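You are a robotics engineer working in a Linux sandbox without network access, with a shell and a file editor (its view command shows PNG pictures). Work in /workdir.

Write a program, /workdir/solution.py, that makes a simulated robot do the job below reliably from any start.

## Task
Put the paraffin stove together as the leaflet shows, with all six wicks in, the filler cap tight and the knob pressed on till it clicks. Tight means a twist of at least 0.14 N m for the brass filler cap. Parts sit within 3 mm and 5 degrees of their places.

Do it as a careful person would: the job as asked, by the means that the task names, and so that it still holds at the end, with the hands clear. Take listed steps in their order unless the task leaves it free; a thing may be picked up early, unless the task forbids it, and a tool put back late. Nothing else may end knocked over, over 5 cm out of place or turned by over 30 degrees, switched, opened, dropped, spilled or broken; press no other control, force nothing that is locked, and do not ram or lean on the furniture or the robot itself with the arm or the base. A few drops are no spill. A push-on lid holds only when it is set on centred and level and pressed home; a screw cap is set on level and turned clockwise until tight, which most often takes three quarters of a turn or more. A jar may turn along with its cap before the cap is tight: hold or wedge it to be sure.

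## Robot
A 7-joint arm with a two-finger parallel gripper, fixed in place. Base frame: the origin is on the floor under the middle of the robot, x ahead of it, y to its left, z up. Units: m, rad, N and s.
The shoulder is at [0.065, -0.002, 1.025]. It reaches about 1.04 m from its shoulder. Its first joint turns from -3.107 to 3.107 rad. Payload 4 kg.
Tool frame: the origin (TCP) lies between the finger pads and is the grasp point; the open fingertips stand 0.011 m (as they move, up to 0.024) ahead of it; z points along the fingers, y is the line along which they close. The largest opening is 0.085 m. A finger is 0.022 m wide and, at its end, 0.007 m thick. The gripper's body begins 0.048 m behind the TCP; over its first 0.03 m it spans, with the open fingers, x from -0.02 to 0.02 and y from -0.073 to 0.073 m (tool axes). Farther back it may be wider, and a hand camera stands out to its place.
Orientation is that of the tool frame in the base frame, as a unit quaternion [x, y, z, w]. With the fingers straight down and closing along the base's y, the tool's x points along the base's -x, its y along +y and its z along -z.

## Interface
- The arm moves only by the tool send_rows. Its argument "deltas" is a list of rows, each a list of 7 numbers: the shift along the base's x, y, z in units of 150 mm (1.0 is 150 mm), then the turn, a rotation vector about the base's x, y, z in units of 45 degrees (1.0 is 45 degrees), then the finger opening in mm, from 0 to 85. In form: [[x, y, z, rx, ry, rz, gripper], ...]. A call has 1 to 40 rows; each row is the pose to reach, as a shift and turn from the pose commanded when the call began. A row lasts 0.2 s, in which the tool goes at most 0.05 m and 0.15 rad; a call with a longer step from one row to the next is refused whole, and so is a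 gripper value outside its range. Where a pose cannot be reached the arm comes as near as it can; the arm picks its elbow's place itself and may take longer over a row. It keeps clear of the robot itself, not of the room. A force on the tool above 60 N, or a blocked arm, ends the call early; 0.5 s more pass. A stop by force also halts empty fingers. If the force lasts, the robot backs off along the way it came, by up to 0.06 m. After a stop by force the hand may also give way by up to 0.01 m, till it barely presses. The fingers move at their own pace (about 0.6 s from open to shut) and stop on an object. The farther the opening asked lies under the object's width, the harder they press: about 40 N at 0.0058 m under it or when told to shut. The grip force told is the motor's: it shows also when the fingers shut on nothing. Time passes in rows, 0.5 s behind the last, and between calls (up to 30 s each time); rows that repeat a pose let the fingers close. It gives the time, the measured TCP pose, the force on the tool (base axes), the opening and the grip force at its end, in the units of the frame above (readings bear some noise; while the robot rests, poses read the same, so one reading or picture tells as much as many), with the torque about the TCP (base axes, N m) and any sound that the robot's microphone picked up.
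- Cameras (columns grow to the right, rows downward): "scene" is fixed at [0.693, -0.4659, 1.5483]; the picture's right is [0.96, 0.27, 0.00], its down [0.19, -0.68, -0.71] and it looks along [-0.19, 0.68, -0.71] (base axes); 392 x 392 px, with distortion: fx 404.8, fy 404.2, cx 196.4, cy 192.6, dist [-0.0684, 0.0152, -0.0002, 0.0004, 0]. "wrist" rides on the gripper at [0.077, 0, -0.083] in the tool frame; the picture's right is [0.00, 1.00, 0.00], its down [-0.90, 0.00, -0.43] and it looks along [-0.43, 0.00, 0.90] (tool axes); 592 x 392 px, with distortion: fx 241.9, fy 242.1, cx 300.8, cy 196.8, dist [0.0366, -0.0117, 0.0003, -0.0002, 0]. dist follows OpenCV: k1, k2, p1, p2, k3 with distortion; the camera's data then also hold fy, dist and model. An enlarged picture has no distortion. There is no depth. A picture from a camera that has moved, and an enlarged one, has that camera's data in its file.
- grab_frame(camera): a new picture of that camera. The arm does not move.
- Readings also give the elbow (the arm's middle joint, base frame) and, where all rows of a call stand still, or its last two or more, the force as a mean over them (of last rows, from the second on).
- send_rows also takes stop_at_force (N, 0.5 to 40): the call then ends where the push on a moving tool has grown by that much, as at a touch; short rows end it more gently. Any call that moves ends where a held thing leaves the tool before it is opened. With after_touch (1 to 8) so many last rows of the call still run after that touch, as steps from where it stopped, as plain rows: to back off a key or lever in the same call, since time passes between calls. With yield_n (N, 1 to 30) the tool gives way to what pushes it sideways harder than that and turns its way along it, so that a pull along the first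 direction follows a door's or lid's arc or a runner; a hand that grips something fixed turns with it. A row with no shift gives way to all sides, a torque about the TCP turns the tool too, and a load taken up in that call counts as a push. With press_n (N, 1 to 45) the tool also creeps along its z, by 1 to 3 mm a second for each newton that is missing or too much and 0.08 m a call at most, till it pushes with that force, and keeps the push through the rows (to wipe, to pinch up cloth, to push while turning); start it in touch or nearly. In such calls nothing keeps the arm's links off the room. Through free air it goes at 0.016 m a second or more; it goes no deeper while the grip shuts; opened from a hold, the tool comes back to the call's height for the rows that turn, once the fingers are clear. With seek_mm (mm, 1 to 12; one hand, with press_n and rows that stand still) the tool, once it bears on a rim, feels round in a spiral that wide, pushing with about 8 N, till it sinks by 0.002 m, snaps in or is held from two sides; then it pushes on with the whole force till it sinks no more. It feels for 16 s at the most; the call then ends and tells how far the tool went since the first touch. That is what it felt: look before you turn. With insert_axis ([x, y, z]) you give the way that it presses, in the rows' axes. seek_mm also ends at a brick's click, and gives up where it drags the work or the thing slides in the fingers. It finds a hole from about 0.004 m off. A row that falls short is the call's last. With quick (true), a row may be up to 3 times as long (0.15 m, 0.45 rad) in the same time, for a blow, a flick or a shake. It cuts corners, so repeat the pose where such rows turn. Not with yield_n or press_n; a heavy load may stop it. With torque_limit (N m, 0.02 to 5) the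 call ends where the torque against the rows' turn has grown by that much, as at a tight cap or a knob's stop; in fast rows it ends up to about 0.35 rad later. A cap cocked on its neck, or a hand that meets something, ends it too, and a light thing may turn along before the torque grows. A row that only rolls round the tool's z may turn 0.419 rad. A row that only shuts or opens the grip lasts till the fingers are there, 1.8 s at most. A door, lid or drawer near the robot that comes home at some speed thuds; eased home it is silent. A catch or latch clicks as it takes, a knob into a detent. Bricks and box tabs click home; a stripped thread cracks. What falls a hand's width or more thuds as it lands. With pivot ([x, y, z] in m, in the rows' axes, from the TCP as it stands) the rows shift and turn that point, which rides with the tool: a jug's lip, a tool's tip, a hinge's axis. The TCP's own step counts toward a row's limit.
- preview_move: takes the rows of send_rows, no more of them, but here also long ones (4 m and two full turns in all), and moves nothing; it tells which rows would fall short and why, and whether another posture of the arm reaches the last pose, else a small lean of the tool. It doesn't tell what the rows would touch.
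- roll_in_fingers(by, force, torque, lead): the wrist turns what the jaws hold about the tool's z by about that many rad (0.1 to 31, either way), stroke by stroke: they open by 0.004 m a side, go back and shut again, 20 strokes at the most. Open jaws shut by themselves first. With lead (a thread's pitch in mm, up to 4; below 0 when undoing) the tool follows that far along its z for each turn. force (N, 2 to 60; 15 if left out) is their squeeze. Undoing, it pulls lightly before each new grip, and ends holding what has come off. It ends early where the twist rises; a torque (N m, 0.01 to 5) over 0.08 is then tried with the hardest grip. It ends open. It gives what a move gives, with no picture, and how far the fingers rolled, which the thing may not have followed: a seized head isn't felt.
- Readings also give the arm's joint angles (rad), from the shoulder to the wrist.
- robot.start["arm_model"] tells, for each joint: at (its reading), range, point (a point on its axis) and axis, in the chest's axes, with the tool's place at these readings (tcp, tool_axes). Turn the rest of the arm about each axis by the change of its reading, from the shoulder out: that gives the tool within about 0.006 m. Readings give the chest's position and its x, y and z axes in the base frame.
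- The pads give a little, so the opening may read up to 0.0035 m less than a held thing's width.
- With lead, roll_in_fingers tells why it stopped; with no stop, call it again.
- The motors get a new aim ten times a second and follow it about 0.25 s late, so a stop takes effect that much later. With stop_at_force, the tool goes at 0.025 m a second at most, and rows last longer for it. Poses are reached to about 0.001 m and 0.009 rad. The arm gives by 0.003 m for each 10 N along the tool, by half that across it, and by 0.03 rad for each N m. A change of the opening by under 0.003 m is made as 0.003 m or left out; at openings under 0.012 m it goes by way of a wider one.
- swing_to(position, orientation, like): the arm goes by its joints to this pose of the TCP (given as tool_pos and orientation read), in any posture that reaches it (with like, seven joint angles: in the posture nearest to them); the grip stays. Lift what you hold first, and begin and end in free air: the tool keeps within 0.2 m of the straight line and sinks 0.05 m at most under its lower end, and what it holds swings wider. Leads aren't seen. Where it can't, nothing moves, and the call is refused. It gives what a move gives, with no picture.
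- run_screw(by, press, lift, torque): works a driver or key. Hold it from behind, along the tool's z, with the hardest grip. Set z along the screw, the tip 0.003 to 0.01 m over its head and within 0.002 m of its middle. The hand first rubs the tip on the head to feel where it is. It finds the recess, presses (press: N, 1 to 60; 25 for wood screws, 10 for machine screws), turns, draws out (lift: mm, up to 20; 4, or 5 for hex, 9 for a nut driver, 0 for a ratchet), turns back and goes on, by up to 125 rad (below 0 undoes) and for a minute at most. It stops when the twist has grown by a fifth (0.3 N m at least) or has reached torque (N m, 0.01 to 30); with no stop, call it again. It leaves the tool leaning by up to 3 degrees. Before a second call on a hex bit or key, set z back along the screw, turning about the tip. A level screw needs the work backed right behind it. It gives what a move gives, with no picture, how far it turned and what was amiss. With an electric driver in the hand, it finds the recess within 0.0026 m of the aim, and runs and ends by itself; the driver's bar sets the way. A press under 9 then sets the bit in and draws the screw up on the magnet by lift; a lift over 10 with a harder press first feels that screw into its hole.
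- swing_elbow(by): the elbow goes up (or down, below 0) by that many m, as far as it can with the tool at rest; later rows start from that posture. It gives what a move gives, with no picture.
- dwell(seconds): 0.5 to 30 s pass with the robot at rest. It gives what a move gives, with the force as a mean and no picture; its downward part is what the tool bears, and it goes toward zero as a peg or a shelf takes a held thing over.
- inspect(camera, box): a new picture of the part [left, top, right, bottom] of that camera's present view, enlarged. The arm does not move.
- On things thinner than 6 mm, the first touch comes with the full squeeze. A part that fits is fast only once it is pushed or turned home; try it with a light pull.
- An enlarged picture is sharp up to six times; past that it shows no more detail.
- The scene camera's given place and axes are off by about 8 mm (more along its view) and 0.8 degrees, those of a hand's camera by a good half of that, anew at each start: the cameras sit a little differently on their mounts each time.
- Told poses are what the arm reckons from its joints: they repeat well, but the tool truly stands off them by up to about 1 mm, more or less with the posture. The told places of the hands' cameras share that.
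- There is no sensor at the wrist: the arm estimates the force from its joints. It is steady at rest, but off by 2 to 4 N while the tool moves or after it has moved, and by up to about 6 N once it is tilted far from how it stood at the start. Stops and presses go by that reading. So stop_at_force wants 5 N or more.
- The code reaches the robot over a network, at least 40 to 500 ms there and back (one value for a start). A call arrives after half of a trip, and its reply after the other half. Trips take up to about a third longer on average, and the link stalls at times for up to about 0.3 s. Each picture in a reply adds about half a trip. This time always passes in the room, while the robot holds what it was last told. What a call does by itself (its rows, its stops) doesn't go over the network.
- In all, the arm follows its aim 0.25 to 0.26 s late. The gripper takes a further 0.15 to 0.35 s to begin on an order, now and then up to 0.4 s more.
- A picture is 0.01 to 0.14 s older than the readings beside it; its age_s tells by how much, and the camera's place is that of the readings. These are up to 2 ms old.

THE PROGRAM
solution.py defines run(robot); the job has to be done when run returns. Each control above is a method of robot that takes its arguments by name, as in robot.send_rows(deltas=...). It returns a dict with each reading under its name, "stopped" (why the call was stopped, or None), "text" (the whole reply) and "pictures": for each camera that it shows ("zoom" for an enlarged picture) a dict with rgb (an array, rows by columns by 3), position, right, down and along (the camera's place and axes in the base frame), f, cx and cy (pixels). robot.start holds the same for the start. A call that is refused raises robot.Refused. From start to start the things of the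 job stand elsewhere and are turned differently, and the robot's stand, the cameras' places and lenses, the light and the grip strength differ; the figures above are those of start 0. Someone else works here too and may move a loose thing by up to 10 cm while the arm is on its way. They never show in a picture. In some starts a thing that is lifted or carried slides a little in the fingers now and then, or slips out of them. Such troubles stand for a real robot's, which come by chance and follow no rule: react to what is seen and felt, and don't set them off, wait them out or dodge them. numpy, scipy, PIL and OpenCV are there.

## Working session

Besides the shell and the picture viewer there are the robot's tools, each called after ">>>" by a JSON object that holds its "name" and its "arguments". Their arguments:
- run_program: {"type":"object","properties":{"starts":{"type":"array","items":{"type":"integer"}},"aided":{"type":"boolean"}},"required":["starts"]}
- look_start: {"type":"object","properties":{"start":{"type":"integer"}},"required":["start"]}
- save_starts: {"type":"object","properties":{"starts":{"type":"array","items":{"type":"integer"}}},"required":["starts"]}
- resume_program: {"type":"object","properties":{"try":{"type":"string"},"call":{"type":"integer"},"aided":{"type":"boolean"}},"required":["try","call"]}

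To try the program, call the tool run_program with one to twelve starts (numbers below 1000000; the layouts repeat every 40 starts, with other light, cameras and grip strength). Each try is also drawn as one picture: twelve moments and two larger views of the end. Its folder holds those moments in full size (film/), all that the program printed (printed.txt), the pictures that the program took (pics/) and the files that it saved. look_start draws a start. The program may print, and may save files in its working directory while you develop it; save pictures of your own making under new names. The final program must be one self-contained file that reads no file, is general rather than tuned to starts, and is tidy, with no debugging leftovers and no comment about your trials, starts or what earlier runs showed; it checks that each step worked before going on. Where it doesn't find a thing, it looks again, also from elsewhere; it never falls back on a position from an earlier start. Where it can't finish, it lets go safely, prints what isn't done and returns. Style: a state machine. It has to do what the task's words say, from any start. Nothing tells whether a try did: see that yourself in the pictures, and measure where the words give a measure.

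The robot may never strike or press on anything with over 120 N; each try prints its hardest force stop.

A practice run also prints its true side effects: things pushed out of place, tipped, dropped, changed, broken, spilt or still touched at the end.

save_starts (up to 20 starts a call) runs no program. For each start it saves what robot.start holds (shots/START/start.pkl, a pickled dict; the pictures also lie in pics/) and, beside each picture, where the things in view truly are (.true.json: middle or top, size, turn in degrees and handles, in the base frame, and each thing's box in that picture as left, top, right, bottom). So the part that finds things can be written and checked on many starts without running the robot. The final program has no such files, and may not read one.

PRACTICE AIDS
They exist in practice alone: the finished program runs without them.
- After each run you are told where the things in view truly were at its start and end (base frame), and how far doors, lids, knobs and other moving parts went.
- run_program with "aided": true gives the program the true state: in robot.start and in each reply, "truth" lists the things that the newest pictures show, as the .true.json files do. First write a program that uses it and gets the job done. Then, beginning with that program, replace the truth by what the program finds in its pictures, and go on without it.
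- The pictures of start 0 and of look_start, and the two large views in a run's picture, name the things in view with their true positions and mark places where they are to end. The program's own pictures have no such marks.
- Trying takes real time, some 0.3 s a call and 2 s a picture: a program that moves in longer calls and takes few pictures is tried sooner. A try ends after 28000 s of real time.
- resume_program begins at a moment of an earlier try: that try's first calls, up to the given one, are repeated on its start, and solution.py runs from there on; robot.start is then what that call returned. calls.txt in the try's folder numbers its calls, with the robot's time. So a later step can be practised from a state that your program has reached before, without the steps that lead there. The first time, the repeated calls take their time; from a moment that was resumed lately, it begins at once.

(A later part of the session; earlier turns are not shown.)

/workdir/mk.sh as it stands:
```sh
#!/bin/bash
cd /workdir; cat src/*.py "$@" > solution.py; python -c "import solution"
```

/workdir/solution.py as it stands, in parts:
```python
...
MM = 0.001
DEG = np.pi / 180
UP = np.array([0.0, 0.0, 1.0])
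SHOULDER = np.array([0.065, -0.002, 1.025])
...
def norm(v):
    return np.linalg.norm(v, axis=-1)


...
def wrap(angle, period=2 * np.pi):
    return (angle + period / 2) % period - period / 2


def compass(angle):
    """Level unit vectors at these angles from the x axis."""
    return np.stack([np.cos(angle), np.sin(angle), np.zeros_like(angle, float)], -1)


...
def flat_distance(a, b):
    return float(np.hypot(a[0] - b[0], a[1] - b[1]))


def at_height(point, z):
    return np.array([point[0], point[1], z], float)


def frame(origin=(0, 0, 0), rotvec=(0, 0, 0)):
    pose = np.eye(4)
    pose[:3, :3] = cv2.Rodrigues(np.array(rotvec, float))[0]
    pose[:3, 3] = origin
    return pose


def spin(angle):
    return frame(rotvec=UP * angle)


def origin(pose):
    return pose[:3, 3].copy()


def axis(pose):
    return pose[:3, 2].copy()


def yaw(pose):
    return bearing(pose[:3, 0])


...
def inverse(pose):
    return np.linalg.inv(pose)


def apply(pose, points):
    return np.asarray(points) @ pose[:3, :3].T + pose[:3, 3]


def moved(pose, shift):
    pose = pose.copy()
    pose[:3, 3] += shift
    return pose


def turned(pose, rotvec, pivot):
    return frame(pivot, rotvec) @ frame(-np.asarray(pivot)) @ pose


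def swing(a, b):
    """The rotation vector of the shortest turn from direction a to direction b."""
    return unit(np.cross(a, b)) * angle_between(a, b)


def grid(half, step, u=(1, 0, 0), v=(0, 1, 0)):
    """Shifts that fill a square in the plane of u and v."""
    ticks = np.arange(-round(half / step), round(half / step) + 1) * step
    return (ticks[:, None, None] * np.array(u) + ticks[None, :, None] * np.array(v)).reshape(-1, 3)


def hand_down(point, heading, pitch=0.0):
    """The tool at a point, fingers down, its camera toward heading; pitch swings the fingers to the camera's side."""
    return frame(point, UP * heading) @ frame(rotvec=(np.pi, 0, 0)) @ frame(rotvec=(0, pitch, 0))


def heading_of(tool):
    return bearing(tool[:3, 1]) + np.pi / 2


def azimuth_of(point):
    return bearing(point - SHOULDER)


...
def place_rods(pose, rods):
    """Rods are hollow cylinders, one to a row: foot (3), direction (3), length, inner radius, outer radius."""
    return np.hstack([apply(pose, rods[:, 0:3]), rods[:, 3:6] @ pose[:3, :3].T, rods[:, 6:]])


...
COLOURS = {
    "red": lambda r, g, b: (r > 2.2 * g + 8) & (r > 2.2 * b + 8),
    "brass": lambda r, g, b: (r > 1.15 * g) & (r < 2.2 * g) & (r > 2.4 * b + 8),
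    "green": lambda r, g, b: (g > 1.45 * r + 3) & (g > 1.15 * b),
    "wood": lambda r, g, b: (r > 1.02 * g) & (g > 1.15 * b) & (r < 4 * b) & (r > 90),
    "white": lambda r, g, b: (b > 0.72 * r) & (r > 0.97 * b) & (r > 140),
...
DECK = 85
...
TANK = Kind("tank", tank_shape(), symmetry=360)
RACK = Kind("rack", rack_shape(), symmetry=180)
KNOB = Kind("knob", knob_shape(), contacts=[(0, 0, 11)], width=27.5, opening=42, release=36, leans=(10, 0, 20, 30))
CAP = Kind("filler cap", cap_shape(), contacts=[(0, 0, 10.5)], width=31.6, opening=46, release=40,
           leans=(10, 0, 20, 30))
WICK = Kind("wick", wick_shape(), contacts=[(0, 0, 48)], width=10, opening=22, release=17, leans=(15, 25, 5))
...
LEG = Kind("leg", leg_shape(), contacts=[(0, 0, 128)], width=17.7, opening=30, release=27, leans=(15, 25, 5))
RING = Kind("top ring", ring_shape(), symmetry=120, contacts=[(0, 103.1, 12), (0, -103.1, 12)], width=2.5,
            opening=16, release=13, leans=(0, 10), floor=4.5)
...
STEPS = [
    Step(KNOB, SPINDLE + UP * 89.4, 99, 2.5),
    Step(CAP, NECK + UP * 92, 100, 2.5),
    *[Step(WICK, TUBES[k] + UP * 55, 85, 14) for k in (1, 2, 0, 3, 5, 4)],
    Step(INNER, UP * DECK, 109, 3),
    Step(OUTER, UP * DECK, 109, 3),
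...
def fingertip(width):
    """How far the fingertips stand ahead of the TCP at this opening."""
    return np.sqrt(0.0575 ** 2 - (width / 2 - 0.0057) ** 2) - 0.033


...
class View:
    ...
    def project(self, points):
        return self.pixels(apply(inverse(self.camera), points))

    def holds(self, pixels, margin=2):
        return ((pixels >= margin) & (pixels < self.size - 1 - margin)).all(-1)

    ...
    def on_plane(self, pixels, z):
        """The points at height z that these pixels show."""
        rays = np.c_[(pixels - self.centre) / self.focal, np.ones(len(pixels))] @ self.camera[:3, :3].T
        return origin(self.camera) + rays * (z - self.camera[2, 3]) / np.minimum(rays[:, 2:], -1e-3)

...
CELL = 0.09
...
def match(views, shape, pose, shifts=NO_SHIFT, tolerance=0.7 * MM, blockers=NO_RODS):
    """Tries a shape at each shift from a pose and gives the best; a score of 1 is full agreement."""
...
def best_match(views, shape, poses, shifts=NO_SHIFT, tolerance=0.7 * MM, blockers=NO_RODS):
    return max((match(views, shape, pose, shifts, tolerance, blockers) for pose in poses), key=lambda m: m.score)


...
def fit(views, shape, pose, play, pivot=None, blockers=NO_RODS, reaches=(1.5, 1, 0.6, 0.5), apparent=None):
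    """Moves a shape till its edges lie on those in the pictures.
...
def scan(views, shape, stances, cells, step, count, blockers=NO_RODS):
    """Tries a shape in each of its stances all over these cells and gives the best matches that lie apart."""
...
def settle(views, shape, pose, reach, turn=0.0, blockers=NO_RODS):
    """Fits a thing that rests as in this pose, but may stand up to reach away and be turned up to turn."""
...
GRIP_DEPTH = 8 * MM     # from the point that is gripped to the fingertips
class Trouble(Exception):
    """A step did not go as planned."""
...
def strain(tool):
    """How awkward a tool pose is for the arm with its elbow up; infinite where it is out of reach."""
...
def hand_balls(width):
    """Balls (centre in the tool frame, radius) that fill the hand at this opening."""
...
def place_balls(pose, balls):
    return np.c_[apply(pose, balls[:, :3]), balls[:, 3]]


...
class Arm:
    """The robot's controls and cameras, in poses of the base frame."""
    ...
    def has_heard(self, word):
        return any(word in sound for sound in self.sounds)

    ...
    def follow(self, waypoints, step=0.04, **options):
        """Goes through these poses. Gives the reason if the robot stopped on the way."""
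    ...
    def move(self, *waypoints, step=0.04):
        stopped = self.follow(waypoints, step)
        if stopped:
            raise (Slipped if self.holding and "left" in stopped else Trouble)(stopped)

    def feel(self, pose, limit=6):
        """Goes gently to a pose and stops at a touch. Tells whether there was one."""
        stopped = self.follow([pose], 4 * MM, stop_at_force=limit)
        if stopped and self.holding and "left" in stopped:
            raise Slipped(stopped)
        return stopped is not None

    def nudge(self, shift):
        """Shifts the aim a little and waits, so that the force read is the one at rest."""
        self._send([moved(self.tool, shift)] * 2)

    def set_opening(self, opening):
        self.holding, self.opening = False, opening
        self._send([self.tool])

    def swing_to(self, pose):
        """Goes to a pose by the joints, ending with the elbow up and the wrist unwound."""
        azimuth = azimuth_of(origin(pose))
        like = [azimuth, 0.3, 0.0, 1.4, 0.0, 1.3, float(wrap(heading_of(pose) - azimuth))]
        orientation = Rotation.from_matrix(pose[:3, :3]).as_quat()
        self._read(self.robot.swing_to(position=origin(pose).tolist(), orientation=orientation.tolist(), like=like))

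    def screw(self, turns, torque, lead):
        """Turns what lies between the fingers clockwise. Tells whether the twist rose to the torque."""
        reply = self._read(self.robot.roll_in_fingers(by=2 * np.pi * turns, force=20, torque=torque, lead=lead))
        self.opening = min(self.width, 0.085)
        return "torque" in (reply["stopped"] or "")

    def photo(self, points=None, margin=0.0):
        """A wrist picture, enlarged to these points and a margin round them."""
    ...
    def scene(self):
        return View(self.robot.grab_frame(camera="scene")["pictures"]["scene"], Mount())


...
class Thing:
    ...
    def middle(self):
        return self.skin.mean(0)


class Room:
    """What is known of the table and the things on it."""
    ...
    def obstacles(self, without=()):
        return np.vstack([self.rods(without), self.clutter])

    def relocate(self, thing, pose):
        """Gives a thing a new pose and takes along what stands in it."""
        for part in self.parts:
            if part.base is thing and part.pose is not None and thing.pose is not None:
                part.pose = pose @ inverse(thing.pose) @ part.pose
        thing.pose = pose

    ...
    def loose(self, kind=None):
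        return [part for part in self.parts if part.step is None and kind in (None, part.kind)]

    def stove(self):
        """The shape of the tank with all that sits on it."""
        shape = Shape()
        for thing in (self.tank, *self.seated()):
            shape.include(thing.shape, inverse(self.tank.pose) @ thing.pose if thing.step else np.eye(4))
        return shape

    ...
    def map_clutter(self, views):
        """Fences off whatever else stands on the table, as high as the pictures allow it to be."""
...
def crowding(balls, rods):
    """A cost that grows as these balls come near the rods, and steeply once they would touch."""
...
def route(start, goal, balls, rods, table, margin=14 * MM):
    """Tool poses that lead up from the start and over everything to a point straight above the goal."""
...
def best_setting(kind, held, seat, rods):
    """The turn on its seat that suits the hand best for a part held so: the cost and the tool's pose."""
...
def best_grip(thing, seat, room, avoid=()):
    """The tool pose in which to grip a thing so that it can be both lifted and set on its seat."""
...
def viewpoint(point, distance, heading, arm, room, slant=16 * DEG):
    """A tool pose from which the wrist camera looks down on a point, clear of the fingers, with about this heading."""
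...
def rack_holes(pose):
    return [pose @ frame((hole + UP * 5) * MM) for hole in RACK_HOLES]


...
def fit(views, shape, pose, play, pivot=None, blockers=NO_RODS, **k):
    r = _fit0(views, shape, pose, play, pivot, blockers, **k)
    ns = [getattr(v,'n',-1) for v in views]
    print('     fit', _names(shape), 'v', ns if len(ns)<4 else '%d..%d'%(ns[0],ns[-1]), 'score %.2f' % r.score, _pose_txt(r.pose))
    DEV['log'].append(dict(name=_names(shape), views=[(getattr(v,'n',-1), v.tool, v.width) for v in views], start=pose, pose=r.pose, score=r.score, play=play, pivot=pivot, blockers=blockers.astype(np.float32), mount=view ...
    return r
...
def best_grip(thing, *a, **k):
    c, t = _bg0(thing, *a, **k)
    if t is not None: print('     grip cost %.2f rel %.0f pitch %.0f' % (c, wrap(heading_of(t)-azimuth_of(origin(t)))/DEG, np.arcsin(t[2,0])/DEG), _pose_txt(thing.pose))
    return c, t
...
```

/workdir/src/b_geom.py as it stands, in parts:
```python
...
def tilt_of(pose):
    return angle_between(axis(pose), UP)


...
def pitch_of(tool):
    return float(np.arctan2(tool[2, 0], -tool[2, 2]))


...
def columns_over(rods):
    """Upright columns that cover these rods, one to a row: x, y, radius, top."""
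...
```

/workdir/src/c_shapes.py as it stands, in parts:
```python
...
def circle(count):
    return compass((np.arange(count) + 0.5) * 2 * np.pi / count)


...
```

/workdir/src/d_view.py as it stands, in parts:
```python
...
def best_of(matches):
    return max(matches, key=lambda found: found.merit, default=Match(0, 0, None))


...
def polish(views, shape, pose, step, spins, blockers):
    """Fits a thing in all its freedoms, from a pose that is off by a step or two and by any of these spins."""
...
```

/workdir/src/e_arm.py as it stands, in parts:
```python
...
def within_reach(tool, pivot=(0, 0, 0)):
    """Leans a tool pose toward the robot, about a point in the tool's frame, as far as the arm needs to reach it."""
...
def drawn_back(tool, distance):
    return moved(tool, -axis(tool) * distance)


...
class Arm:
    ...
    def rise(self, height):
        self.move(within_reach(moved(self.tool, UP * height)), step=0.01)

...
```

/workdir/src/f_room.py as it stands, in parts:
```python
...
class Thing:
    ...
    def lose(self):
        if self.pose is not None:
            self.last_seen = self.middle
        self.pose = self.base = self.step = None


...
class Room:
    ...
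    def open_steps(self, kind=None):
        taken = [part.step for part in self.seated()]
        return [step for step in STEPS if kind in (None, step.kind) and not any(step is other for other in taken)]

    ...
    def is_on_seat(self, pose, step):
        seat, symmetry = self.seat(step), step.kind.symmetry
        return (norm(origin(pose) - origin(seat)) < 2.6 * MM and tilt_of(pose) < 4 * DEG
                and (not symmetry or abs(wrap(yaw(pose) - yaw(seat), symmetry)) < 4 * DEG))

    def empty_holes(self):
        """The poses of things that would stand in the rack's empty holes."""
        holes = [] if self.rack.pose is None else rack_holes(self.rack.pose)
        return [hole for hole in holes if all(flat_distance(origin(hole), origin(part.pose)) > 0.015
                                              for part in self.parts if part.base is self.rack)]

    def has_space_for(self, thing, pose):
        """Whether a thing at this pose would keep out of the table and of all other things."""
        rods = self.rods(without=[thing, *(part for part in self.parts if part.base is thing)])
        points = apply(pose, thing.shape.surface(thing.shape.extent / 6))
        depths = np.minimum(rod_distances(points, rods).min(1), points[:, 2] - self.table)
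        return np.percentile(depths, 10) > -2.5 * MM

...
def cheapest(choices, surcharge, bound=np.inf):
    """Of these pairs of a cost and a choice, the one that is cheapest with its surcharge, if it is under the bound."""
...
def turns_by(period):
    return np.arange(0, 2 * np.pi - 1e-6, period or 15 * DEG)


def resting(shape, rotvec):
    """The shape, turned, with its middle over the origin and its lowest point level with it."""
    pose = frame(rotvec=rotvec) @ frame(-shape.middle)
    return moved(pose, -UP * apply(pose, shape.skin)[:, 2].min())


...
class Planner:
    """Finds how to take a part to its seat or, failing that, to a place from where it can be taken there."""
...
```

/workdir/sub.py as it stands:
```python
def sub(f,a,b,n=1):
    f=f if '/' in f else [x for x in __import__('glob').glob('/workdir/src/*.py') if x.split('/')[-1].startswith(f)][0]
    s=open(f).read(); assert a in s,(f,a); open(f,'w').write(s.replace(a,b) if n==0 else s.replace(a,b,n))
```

```bash
cd /workdir; python - <<'E'
from sub import sub
sub('f_','''        self.goals = [(0.05 * lift, moved(seat, UP * lift * MM), True) for lift in np.linspace(0, step.drop, 4)[
            :4 if step.drop else 1]]
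''','''        self.goals = [(0.05 * lift, moved(seat, UP * lift * MM), True) for lift in range(0, step.drop + 1, 7)]
''')
sub('c_','85, 20) for','85, 21) for')
sub('f_','''bare = (free > 0) & ndimage.binary_fill_holes(free) & ~ndimage''','''bare = (free > 0) & ~ndimage''')
E
cat > src/g_eyes.py <<'E'


# ---------------------------------------------------------------- looking for things

SURE, LIKELY, STILL_THERE = 0.5, 0.3, 0.2   # scores at which a match counts, by how wide the search was


def stances_of(kind, step, leaning):
    """The ways in which a thing rests on a bare table, or those in which it leans on something."""
    angle = 2 * step / kind.shape.extent
    tilts = np.multiply(kind.tilts, DEG)
    if leaning:
        tilts = [tilt for tilt in np.arange(angle, max(tilts.max(), 75 * DEG), angle)
                 if abs(tilts - tilt).min() > angle / 2]
    spins = np.arange(0, kind.symmetry, 8 * DEG) if kind.symmetry and not leaning else [0]
    return [turned(resting(kind.shape, direction * tilt), UP * turn, np.zeros(3))
            for tilt in tilts for direction in circle(int(2 * np.pi * np.sin(tilt) / angle) + 1) for turn in spins]


def turn_matters(kind, pose):
    return bool(kind.symmetry) or np.sin(tilt_of(pose)) > 0.1


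class Eyes:
    """Keeps the room up to date with the cameras."""

    def __init__(self, arm, room):
        self.arm, self.room = arm, room

    def cruise_over(self, tool):
        """Takes the empty hand to above a pose, keeping over things even if they have been shifted."""
        arm, room = self.arm, self.room
        columns = np.vstack([columns_over(room.rods()) + (0, 0, 0.07, 0), columns_over(room.clutter) + (0, 0, 0.01, 0)])
        arm.move(*route(arm.tool, tool, hand_balls(arm.opening), columns, room.table, 0.04))

    def look_at(self, point, distance, turn=0.0, slant=16 * DEG):
        tool = viewpoint(point, distance, azimuth_of(point) + turn, self.arm, self.room, slant)
        self.cruise_over(tool)
        if norm(origin(tool) - origin(self.arm.tool)) > 5 * MM:
            self.arm.move(tool, step=0.02)

    def cells_round(self, centre, radius):
        """The squares of the table within reach and within this radius."""
        cells = grid(radius, CELL) + at_height(centre, self.room.table)
        return [cell for cell in cells
                if flat_distance(cell, centre) < radius + CELL / 2 and flat_distance(cell, SHOULDER) < 1.05]

    # ---- the tank

    def green_places(self, view):
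        """Where a picture shows large green things, the largest first."""
        green = COLOURS["green"](*cv2.split(view.smooth)).astype(np.uint8)
        green = cv2.morphologyEx(green, cv2.MORPH_CLOSE, np.ones((7, 7)))
        _, _, stats, centres = cv2.connectedComponentsWithStats(green)
        order = [k for k in np.argsort(-stats[:, cv2.CC_STAT_AREA]) if k and stats[k, cv2.CC_STAT_AREA] > 150]
        places = view.on_plane(centres[order], self.room.table + 0.06)
        return [place for place in places if 0.25 < flat_distance(place, SHOULDER) < 0.95][:3]

    def spot_tank(self):
        """Looks for the bare tank, at any height near the table's, among the green things in the wrist's view."""
        view = self.arm.photo()
        stances = [frame(UP * lift, UP * turn) for lift in (-0.025, 0, 0.025) for turn in turns_by(12 * DEG)]
        cells = [at_height(place, self.room.table) for place in self.green_places(view)]
        for rough in scan([view], TANK.shape, stances, cells, 3 * MM, 2):
            close = self.arm.photo(apply(rough.pose, TANK.shape.skin), 0.02)
            found = self.apparent_tank(close, rough.pose, (0, 120, 240))
            if found.score > 0.45:
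                return found.pose
        return None

    def apparent_tank(self, view, pose, turns=(0,)):
        """The pose at which the tank appears in one picture, whatever the error of the camera's mount."""
        poses = [moved(pose, UP * lift * MM) @ spin((turn + trim) * DEG)
                 for lift in (-12, -6, 0, 6, 12) for turn in turns for trim in (-4, 0, 4)]
        rough = best_match([view], TANK.shape, poses, grid(0.021, 1.5 * MM), 1.5 * MM)
        return fit([view], TANK.shape, rough.pose, (5, 5, 8, 1, 1, 3), reaches=(2, 1.5, 1, 0.6))

    def calibrate(self):
        """Sees the tank from several sides, and so learns the camera's mount and the table's height."""
        room, views, apparent = self.room, [], []
        for turn, distance, slant in ((0, 0.3, 48), (75, 0.26, 40), (0, 0.2, 0), (-75, 0.26, 40)):
            self.look_at(apply(room.tank.pose, UP * DECK * MM), distance, turn * DEG, slant * DEG)
            views.append(self.arm.photo(room.tank.skin, 0.012))
            apparent.append(self.apparent_tank(views[-1], room.tank.pose).pose)
        level = frame(origin(apparent[0]), UP * yaw(apparent[0]))
        found = fit(views, TANK.shape, level, (20, 20, 20, 0.05, 0.05, 3), apparent=apparent)
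        if min(match([view], TANK.shape, found.pose).score for view in views) < 0.55:
            self.arm.mount.offset = np.eye(4)
            return False
        room.tank.pose, room.table = found.pose, found.pose[2, 3]
        return True

    def stove_near(self, pose, views, reach):
        """The best match of the tank, with all that sits on it, near a pose."""
        room = self.room
        blockers = room.rods(without=[room.tank, *room.seated()])
        found = settle(views, room.stove(), pose, reach, 6 * DEG, blockers)
        if room.seated(RING):
            return found
        seated = [place_rods(found.pose @ inverse(room.tank.pose), part.rods) for part in room.seated()]
        bare = fit(views, TANK.shape, found.pose, (0.7, 0.7, 0.2, 0, 0, 0.5), blockers=np.vstack([blockers, *seated]),
                   reaches=(0.8, 0.5))
        return found._replace(pose=bare.pose)

    def measure_stove(self, spot=None):
        """Finds the tank again from where the hand is, with a closer look at a spot. Tells whether it is in view."""
        arm, room = self.arm, self.room
        views = [arm.photo(room.tank.skin, 0.01)] + ([] if spot is None else [arm.photo([spot], 0.04)])
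        found = self.stove_near(room.tank.pose, views, 8 * MM)
        if found.score < LIKELY:
            view = arm.photo()
            stances = [spin(yaw(room.tank.pose) + turn * DEG) for turn in range(-42, 43, 6)]
            cells, blockers = self.cells_round(room.tank.middle, CELL), room.rods(without=[room.tank, *room.seated()])
            rough = scan([view], room.stove(), stances, cells, 3 * MM, 4, blockers=blockers)
            other = best_of(self.stove_near(candidate.pose, [view], 5 * MM) for candidate in rough)
            if norm(origin(other.pose) - origin(found.pose)) > 6 * MM:
                other = self.stove_near(other.pose, [arm.photo(apply(other.pose, TANK.shape.skin), 0.01)], 5 * MM)
                found = other if other.score > found.score else found
        if found.score > 0.16:
            room.relocate(room.tank, frame(at_height(origin(found.pose), room.table), UP * yaw(found.pose)))
        return found.score > 0.16

    def find_stove(self):
        """Takes the empty hand over the stove and measures it, from other sides too if need be."""
        for turn, distance, slant in ((0, 0.3, 24), (60, 0.36, 32), (-60, 0.36, 32)):
            self.look_at(apply(self.room.tank.pose, UP * DECK * MM), distance, turn * DEG, slant * DEG)
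            if self.measure_stove():
                return
        raise Trouble("the tank is not to be seen")

    # ---- the loose parts

    def find_standing(self, thing, views, cells):
        """Searches these cells for a thing that stands upright on the table."""
        kind, room = thing.kind, self.room
        stances = [spin(turn) for turn in np.arange(0, kind.symmetry or 1e-6, 10 * DEG)]
        turn, step = (6 * DEG, 5 * MM) if kind.symmetry else (0, 2.5 * MM)
        found = [settle(views, kind.shape, rough.pose, 8 * MM, turn)
                 for rough in scan(views, kind.shape, stances, cells, step, 6 if kind is RACK else 3)]
        if kind is RACK:
            found = [rack._replace(score=0.1 + min(rack.score, self.contents_of(rack.pose, views))) for rack in found]
        best = max((other for other in found if room.has_space_for(thing, other.pose)),
                   key=lambda other: other.score, default=None)
        if best and best.score > LIKELY:
            thing.pose = moved(best.pose, UP * (room.table - best.pose[2, 3]))

    def contents_of(self, rack, views):
        """The score of the clearest wick or leg in the holes of a rack at this pose."""
        return max(best_match(views, kind.shape, rack_holes(rack), grid(2 * MM, MM)).score for kind in (WICK, LEG))

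    def read_rack(self, turn):
        """Sees which holes of the rack hold legs and which wicks."""
        room, rack = self.room, self.room.rack
        across = wrap(yaw(rack.pose) + np.pi / 2 - azimuth_of(rack.middle), np.pi)
        self.look_at(apply(rack.pose, UP * 0.04), 0.3, across + turn)
        views = [self.arm.photo(np.vstack([rack.skin, rack.skin + UP * 0.13]), 0.005)]
        room.relocate(rack, settle(views, RACK.shape, rack.pose, 8 * MM, 4 * DEG).pose)
        for kind in (LEG, WICK):
            found = [settle(views, kind.shape, hole, 3 * MM, blockers=room.rods()) for hole in room.empty_holes()]
            wanted = [part for part in room.loose(kind) if part.pose is None]
            for part, best in zip(wanted, sorted(found, key=lambda other: -other.score)):
                if best.score > 0.18:
                    part.pose, part.base = best.pose, rack

    def table_places(self, offsets):
        """Places on the table, given by how far they lie to the left of the tank and beyond it; and the way beyond."""
        tank = origin(self.room.tank.pose)
        beyond = yaw(self.room.tank.pose) + np.pi / 2
        beyond = beyond if abs(wrap(beyond - azimuth_of(tank))) < 40 * DEG else azimuth_of(tank)
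        return [tank + compass(beyond + np.pi / 2) * left + compass(beyond) * ahead for left, ahead in offsets], beyond

    def survey(self, round_number):
        """Looks over the table on both sides of the tank for all that is missing; each round from other places."""
        arm, room = self.arm, self.room
        shift = ((0, 0), (0.1, -0.08), (-0.1, 0.06))[round_number % 3]
        places, beyond = self.table_places(np.add([(0.33, 0.1), (0.1, 0.02), (-0.18, 0.07), (-0.4, 0.02)], shift))
        wide, close = [], []
        for place in places:
            self.look_at(place, 0.44, beyond - azimuth_of(place))
            wide.append(arm.photo())
            close += [arm.photo([place + compass(beyond) * depth], 0.17) for depth in (-0.12, 0.08)]
        cells = [cell for cell in self.cells_round(room.tank.middle, 0.7)
                 if any(view.holds(view.project(cell), -40) for view in close)]
        for thing in (*room.loose(), room.rack):
            if thing.pose is None and thing.kind not in (WICK, LEG):
                self.find_standing(thing, close, cells)
        if room.rack.pose is not None and any(part.pose is None for part in room.loose(WICK) + room.loose(LEG)):
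            self.read_rack((0, 40, -40)[round_number % 3] * DEG)
        room.map_clutter(wide)

    def look_round(self, place, spread):
        """Pictures of a place from above and from two sides."""
        views = []
        for turn, slant in ((spread, 40), (0, 12), (-spread, 40)):
            self.look_at(place, 0.3, turn * DEG, slant * DEG)
            views.append(self.arm.photo([place], 0.14))
        return views

    def locate(self, part, views, place):
        """The best match of a part near a place, however it lies and whatever it lies on."""
        room, kind, shape = self.room, part.kind, part.shape
        blockers, ground = room.rods(), room.ground()
        step = float(np.clip(shape.extent / 14, 2.5 * MM, 6 * MM))
        spins = np.arange(0, kind.symmetry or 1e-6, 4 * DEG)
        nests = [room.seat(other) for other in room.open_steps(kind)] + room.empty_holes() * (kind in (WICK, LEG))
        nested = [settle(views, shape, nest, 2 * MM, 2 * DEG * bool(kind.symmetry), blockers)
                  for nest in nests if flat_distance(origin(nest), place) < 0.18]
        level, askew = [], []
        for leaning in (False, True):
            for rough in scan(views, shape, stances_of(kind, step, leaning), self.cells_round(place, CELL), step, 10,
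                              ground):
                askew.append(polish(views, shape, rough.pose, step, spins, blockers))
                if not leaning:
                    turn = 6 * DEG * turn_matters(kind, rough.pose)
                    level.append(settle(views, shape, rough.pose, 2 * step, turn, blockers))
            found = nested + [other for other in level if room.has_space_for(part, other.pose)]
            found += [other._replace(size=0.9 * other.size) for other in askew if room.has_space_for(part, other.pose)]
            if best_of(found).score > SURE:
                break
        return best_of(found)

    def search(self, part):
        """Looks for a part where it was last seen, then all over the table. Tells whether it has been found."""
        room = self.room
        places, _ = self.table_places(product((-0.42, -0.21, 0, 0.21, 0.42), (-0.1, 0.11)))
        if part.last_seen is not None:
            last = at_height(part.last_seen, room.table)
            places = [last, last] + sorted(places, key=lambda place: norm(place - last))
        for number, place in enumerate(places):
            if 0.25 < flat_distance(place, SHOULDER) < 0.95:
                place = place + UP * (0.06 if flat_distance(place, room.tank.middle) < 0.12 else 0.02)
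                found = self.locate(part, self.look_round(place, 30 if number == 1 else 75), place)
                if found.score > LIKELY:
                    part.pose = found.pose
                    return True
        return False

    def measure_loose(self, part):
        """Measures a loose part near its last place. Tells whether it is there."""
        views = [self.arm.photo(part.skin, 0.012)]
        turn = 4 * DEG * turn_matters(part.kind, part.pose)
        found = settle(views, part.shape, part.pose, 8 * MM, turn, self.room.rods(without=[part]))
        if found.score > STILL_THERE:
            part.pose = found.pose
        return found.score > STILL_THERE

    def measure_held(self, part, held):
        """The pose in the tool's frame of a part that was held so, but may have slid."""
        arm, shape = self.arm, part.shape
        pose, pads = arm.tool @ held, arm.tool @ frame(UP * (fingertip(arm.width) - GRIP_DEPTH))
        views = [arm.photo(apply(pose, shape.skin), 0.014)]
        pivot = frame(origin(pads), swing(axis(pads), -axis(pose))) @ moved(pads, -origin(pads))
        steady = fit(views, shape, pose, (1.5, 0.6, 0.2, 1.5, 2, 1.5), pivot)
        poses = [turned(pose, pads[:3, 1] * angle * DEG, origin(pads)) for angle in range(-30, 31, 2)]
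        shifts = np.array([pads[:3, 0] * x - UP * z for x, z in product(range(-8, 9), range(-6, 37))]) * MM
        slid = fit(views, shape, best_match(views, shape, poses, shifts, 1.2 * MM).pose, (2, 0.6, 2, 1.5, 3, 1.5), pads)
        return inverse(arm.tool) @ (slid if slid.score > LIKELY and slid.merit > 1.4 * steady.merit else steady).pose

    def measure_seated(self, part, play_up=0.2):
        """The best match of a part near the seat on which it should lie."""
        views, blockers = [self.arm.photo(part.skin, 0.01)], self.room.rods(without=[part])
        rough = match(views, part.shape, part.pose, grid(4 * MM, MM), MM, blockers)
        play = (1, 1, play_up, 1, 1, 2 if part.kind.symmetry else 0)
        return fit(views, part.shape, rough.pose, play, blockers=blockers)
E
cat > src/h_job.py <<'E'


# ---------------------------------------------------------------- the job

CAP_TORQUE, CAP_LEAD = 0.25, 2.0            # N m, mm
CAP_HOME, KNOB_HOME = 88 * MM, 88.3 * MM    # how high their feet are once they are fast
MOST_TRIES = 10                             # for one step


class Hopeless(Exception):
    """The job cannot be finished."""


class Job:
    """The state machine. Each state is a method that gives the next state, or None at the end."""

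    def __init__(self, robot):
        self.robot = robot
        self.arm, self.room = Arm(robot), Room()
        self.eyes = Eyes(self.arm, self.room)
        self.surveys = self.steps_done = 0
        self.part = self.grip = self.held = self.setting = None
        self.tries = self.detours = self.misses = 0
        self.failed = []        # tool poses that have gone wrong in this step
        self.target = None      # the tool pose that the hand is on its way to
        self.trouble = None

    @property
    def step(self):
        return STEPS[self.steps_done]

    def run(self):
        state = self.find_tank
        while state:
            try:
                state = state()
            except (Trouble, self.robot.Refused) as trouble:
                print(f"{state.__name__}: {trouble}")
                self.trouble, self.tries = trouble, self.tries + 1
                state = self.recover if self.tries < MOST_TRIES else self.give_up
            except Hopeless as reason:
                print(f"{state.__name__}: {reason}")
                state = self.give_up

    def planner(self):
        return Planner(self.room, self.part, self.step, self.failed, self.detours)

    # ---- finding the things

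    def find_tank(self):
        arm, eyes, room = self.arm, self.eyes, self.room
        room.tank.pose = None
        arm.move(within_reach(moved(arm.tool, UP * max(room.table + 0.42 - arm.tool[2, 3], 0))))
        all_round = [at_height(SHOULDER + 0.55 * compass(angle * DEG), room.table) for angle in (45, 0, 90, -45, -90)]
        for place in eyes.green_places(arm.scene()) + all_round:
            arm.swing_to(viewpoint(place, 0.42, azimuth_of(place), arm, room))
            room.tank.pose = eyes.spot_tank()
            if room.tank.pose is not None and eyes.calibrate():
                return self.survey
        raise Hopeless("the tank is not to be seen")

    def survey(self):
        room = self.room
        self.eyes.survey(self.surveys)
        self.surveys += 1
        missing = any(thing.pose is None for thing in (room.rack, *room.parts))
        return self.survey if missing and self.surveys < 3 else self.choose_part

    def choose_part(self):
        """Takes up the next step with the part of its kind that is easiest to get at."""
        room = self.room
        self.tries, self.detours, self.failed = 0, 0, []
        if self.steps_done == len(STEPS):
            return self.finish
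        for part in room.seated():
            if part.step is self.step:
                self.part = part
                return self.fasten
        known = [part for part in room.loose(self.step.kind) if part.pose is not None]
        if not known:
            self.part = room.loose(self.step.kind)[0]
            return self.search
        self.part = min(known, key=lambda part: flat_distance(part.middle, room.tank.middle))
        return self.approach

    def search(self):
        """Finds a part that is not where it was thought to be."""
        room, part = self.room, self.part
        part.lose()
        self.eyes.find_stove()
        if not self.eyes.search(part):
            raise Hopeless(f"the {part.kind.name} is not to be seen")
        for step in room.open_steps(part.kind):
            if room.is_on_seat(part.pose, step):
                part.base, part.step = room.tank, step
                return self.fasten if step is self.step else self.choose_part
        if flat_distance(part.middle, room.tank.middle) < 0.1 and part.middle[2] > room.table + 0.05:
            part.base = room.tank
        return self.approach

    # ---- taking a part to its seat

    def approach(self):
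        """Goes to the part, and measures it from high above and from near by."""
        arm, eyes, part = self.arm, self.eyes, self.part
        self.grip = self.planner().best_grip()[1]
        if self.grip is None:
            raise Hopeless(f"the {part.kind.name} lies where the hand cannot get at it")
        self.target, self.held = self.grip.tool, inverse(self.grip.tool) @ part.pose
        arm.opening = self.grip.width + OPEN_BY
        eyes.cruise_over(drawn_back(self.target, 0.045))
        if eyes.measure_loose(part):
            arm.move(drawn_back(part.pose @ inverse(self.held), 0.045), step=0.018)
            if eyes.measure_loose(part):
                return self.take_hold
        raise Trouble(f"the {part.kind.name} is not where it was")

    def take_hold(self):
        arm, part, width = self.arm, self.part, self.grip.width
        tool = part.pose @ inverse(self.held)
        arm.move(drawn_back(tool, 0.03))
        if arm.feel(tool, 8):
            if norm(origin(tool) - origin(arm.tool)) > 3 * MM:
                raise Trouble("the hand met something")
            arm.nudge(UP * 0.8 * MM)
        arm.set_opening(0)
        if not max(width - 3 * MM, 0.8 * MM) < arm.width < width + 3 * MM:
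            raise Trouble(f"the fingers did not close on the {part.kind.name}")
        closing = tool[:3, 1]
        self.held = inverse(arm.tool) @ moved(part.pose, closing * (closing @ (origin(arm.tool) - origin(tool))))
        arm.holding, arm.sounds, part.base, self.misses = True, [], None, 0
        return self.carry

    def check_hold(self):
        """Measures the part in the hand. Tells whether it still sits there about as it did."""
        before, skin = self.held, self.part.shape.skin
        self.held = self.eyes.measure_held(self.part, before)
        self.part.pose = self.arm.tool @ self.held
        return norm(apply(before, skin) - apply(self.held, skin)).max() < 6 * MM

    def carry(self):
        """Takes the part over its seat or its resting place, with a look at it before it passes over the stove."""
        arm, room, part = self.arm, self.room, self.part
        planner = self.planner()
        if self.misses > 2:
            planner.goals = [goal for goal in planner.goals if not goal[2]] or planner.goals
        self.setting = planner.best_setting(self.held, self.grip.width)[1]
        if self.setting is None:
            raise Hopeless(f"there is no way to set the {part.kind.name} down")
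        self.target = self.setting.tool
        load = apply(self.held, np.vstack([part.shape.skin, part.shape.middle]))
        balls = np.vstack([hand_balls(arm.width), np.c_[load, np.full(len(load), 2 * MM)]])
        stove_top = max(thing.skin[:, 2].max() for thing in (room.tank, *room.seated())) + 4 * MM
        columns = np.vstack([columns_over(planner.rods), [*room.tank.middle[:2], 0.16, stove_top]])
        way = route(arm.tool, self.target, balls, columns, room.table, 0.016, planner.ground)
        summit = int(np.argmax([pose[2, 3] > way[-1][2, 3] - 2 * MM for pose in way]))
        lifts = np.arange(0.02, way[0][2, 3] - arm.tool[2, 3] - 0.02, 0.02)
        arm.move(*[within_reach(moved(arm.tool, UP * lift), origin(self.held)) for lift in lifts], way[0], step=0.012)
        if summit:
            arm.move(*way[1:summit + 1], step=0.03)
        if not self.check_hold():
            self.tries += 1
            return self.carry if self.tries < MOST_TRIES else self.give_up
        arm.move(*way[summit:], step=0.03)
        return self.line_up if self.setting.on_seat else self.set_down

    def tool_for(self, height):
        """The tool pose that holds the part level and straight over its seat, its foot at this height."""
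        pose, seat = self.target @ self.held, self.room.seat(self.step)
        pose = turned(pose, swing(axis(pose), UP), origin(pose))
        if self.part.kind.symmetry:
            pose = turned(pose, UP * wrap(yaw(seat) - yaw(pose), self.part.kind.symmetry), origin(pose))
        return moved(pose, at_height(origin(seat), self.room.table + height) - origin(pose)) @ inverse(self.held)

    def line_up(self):
        """Brings the part just over its guide, measuring it and the stove till they agree."""
        arm, room, part, step = self.arm, self.room, self.part, self.step
        for _ in range(6):
            planned, steady = origin(room.seat(step)), self.check_hold()
            if not self.eyes.measure_stove(planned):
                raise Trouble("the tank is not where it was")
            if not steady or flat_distance(planned, origin(room.seat(step))) > 0.012:
                self.tries += 1
                return self.carry if self.tries < MOST_TRIES else self.give_up
            wanted = self.tool_for((step.entry + 5) * MM)
            off = origin(wanted @ self.held) - origin(part.pose)
            if norm(off[:2]) < 1.2 * MM and abs(off[2]) < 4 * MM and tilt_of(part.pose) < 1.2 * DEG:
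                break
            if off[2] < -6 * MM and norm(off[:2]) > 3 * MM:
                arm.move(moved(arm.tool, at_height(off, 0)), step=0.01)
            if arm.feel(wanted, 8):
                arm.rise(0.012)
        return self.lower

    def lower(self):
        """Lowers the part till it rests on its seat, or till it will slide home by itself."""
        arm, room, part, step = self.arm, self.room, self.part, self.step
        planned = (self.target @ self.held)[2, 3] - room.table
        seat = step.seat[2] * MM
        arm.feel(self.tool_for(np.clip(planned, seat + 1.5 * MM, seat + 21 * MM) if step.drop else seat - 2 * MM))
        part.pose = arm.tool @ self.held
        if part.pose[2, 3] - room.table < (step.entry - 6 if step.drop else step.seat[2] + 3.5) * MM:
            return self.let_go
        arm.rise(room.table + (step.entry + 5) * MM - part.pose[2, 3])
        self.misses, self.tries = self.misses + 1, self.tries + 1
        if self.tries >= MOST_TRIES:
            raise Hopeless(f"the {part.kind.name} does not go onto its seat")
        return self.line_up if self.misses <= 2 else self.carry

    def release(self):
        arm = self.arm
        arm.set_opening(self.grip.width + RELEASE_BY)
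        arm.move(within_reach(drawn_back(arm.tool, 0.045)), step=0.01)

    def let_go(self):
        """Leaves the part on its seat and checks that it is there."""
        room, part = self.room, self.part
        self.release()
        part.pose = frame(origin(room.seat(self.step)), UP * yaw(part.pose))
        found = self.eyes.measure_seated(part)
        if found.score < STILL_THERE or not room.is_on_seat(found.pose, self.step):
            raise Trouble(f"the {part.kind.name} is not seen on its seat")
        part.pose, part.base, part.step = found.pose, room.tank, self.step
        return self.fasten

    def set_down(self):
        """Puts the part on bare table, to take a better hold of it."""
        arm, part = self.arm, self.part
        arm.feel(moved(self.target, -UP * 3 * MM))
        part.pose = self.target @ self.held
        self.release()
        self.detours += 1
        return self.approach if self.detours < 5 else self.give_up

    # ---- making the knob and the cap fast

    def fasten(self):
        return {KNOB: self.press_knob, CAP: self.tighten_cap}.get(self.part.kind, self.step_done)

    def go_over(self, point, opening, pitches):
        """Takes the hand over a point. Gives the steepest tool pose in reach that has the fingertips there."""
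        arm, room = self.arm, self.room
        rods, balls = room.obstacles(without=[self.part]), hand_balls(opening)
        tools = [hand_down(point, azimuth_of(point) + turn, pitch) @ frame(-UP * fingertip(opening))
                 for pitch, turn in product(pitches, np.arange(-90, 91, 15) * DEG)]
        choices = [(strain(tool) + strain(moved(tool, UP * 0.03)) + 10 * pitch_of(tool), tool) for tool in tools]
        self.target = cheapest(choices, lambda tool: crowding(place_balls(tool, balls), rods, room.table))[1]
        if self.target is None:
            raise Hopeless(f"the {self.part.kind.name} is out of reach")
        self.eyes.cruise_over(moved(self.target, UP * 0.03))
        return self.target

    def press_knob(self):
        """Presses on the knob with the shut fingertips, harder and harder and always straight down, till it clicks."""
        arm, part = self.arm, self.part
        if not arm.has_heard("snap"):
            arm.opening = 0
            tool = self.go_over(apply(part.pose, UP * 18 * MM), 0, np.arange(0, 21, 4) * DEG)
            if pitch_of(tool) > DEG:
                tool = moved(tool, compass(heading_of(tool)) * 8 * MM + UP * 0.011 * np.sin(pitch_of(tool)))
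            arm.move(moved(tool, UP * 0.02), moved(tool, UP * 0.004), step=0.015)
            arm.nudge(np.zeros(3))
            rest, inward = arm.force.copy(), -compass(azimuth_of(origin(tool)))
            arm.feel(moved(tool, -UP * 0.004), 5)
            for push in (8, 14, 20, 26, 32, 38, 44, 50, 50):
                if not arm.has_heard("snap"):
                    missing = UP * push - (arm.force - rest)
                    arm.nudge((-missing * (0.3, 0.3, 0.65) + inward * missing[2] * 0.1) * MM)
            arm.rise(0.05)
        if not arm.has_heard("snap"):
            raise Trouble("the knob did not click")
        part.pose[2, 3] = self.room.table + KNOB_HOME
        return self.step_done

    def tighten_cap(self):
        """Screws the cap down till the twist says that it is tight, and sees that it has gone home."""
        arm, room, part = self.arm, self.room, self.part
        width = CAP.holds[0].width * MM
        arm.opening = width + OPEN_BY
        tool = self.go_over(apply(part.pose, UP * 3 * MM), width, [0])
        arm.move(moved(tool, UP * 0.018), step=0.015)
        if arm.feel(tool, 8):
            raise Trouble("the hand met something")
        tight = arm.screw(3.5, CAP_TORQUE, CAP_LEAD)
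        arm.set_opening(width + OPEN_BY)
        arm.rise(0.045)
        part.pose[2, 3] = room.table + CAP_HOME
        if not tight or not self.eyes.measure_stove():
            raise Trouble("the cap did not get tight")
        found = self.eyes.measure_seated(part, play_up=2)
        if found.score < STILL_THERE or found.pose[2, 3] > room.table + CAP_HOME + 2.5 * MM:
            raise Trouble("the cap has not gone home")
        return self.step_done

    def step_done(self):
        self.steps_done += 1
        return self.choose_part

    # ---- trouble, and the end

    def recover(self):
        """Backs away from what went wrong, and goes on with the part in the hand or looks for it again."""
        arm, part = self.arm, self.part
        if isinstance(self.trouble, Slipped):
            part.pose = arm.tool @ self.held
        elif self.target is not None:
            self.failed.append(self.target)
        if part is not None and not arm.holding and self.grip is not None:
            arm.set_opening(max(arm.opening, self.grip.width + RELEASE_BY))
            arm.feel(within_reach(drawn_back(arm.tool, 0.04)), 15)
        arm.rise(0.04)
        if isinstance(self.trouble, FellShort):
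            self.unwind()
        if part is None:
            return self.survey if self.surveys else self.find_tank
        self.misses += 1
        return self.carry if arm.holding else self.search

    def unwind(self):
        """Rises clear of everything and takes the arm's easiest posture."""
        arm = self.arm
        home = at_height(SHOULDER + 0.45 * compass(azimuth_of(origin(arm.tool))), self.room.table + 0.42)
        arm.follow([within_reach(moved(arm.tool, UP * (home[2] - arm.tool[2, 3])))], 0.02, np.inf)
        arm.swing_to(hand_down(home, azimuth_of(home), 15 * DEG))

    def give_up(self):
        """Sets down what the hand holds, takes the hand clear and tells what is left undone."""
        arm = self.arm
        try:
            if arm.holding:
                self.misses = self.detours = MOST_TRIES
                if self.carry() == self.line_up:
                    self.target = self.tool_for(self.step.seat[2] * MM)
                self.set_down()
            arm.rise(0.1)
        except (Trouble, Hopeless, self.robot.Refused) as trouble:
            print(f"give_up: {trouble}")
        print("Not done:", ", ".join(step.kind.name for step in STEPS[self.steps_done:]))

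    def finish(self):
        self.arm.rise(0.08)
        print("The stove is complete.")


def run(robot):
    Job(robot).run()
E
./mk.sh && awk 'length>120{print FILENAME": "FNR}' src/*.py; wc -l solution.py
```

```text
src/f_room.py: 347
1940 solution.py
```

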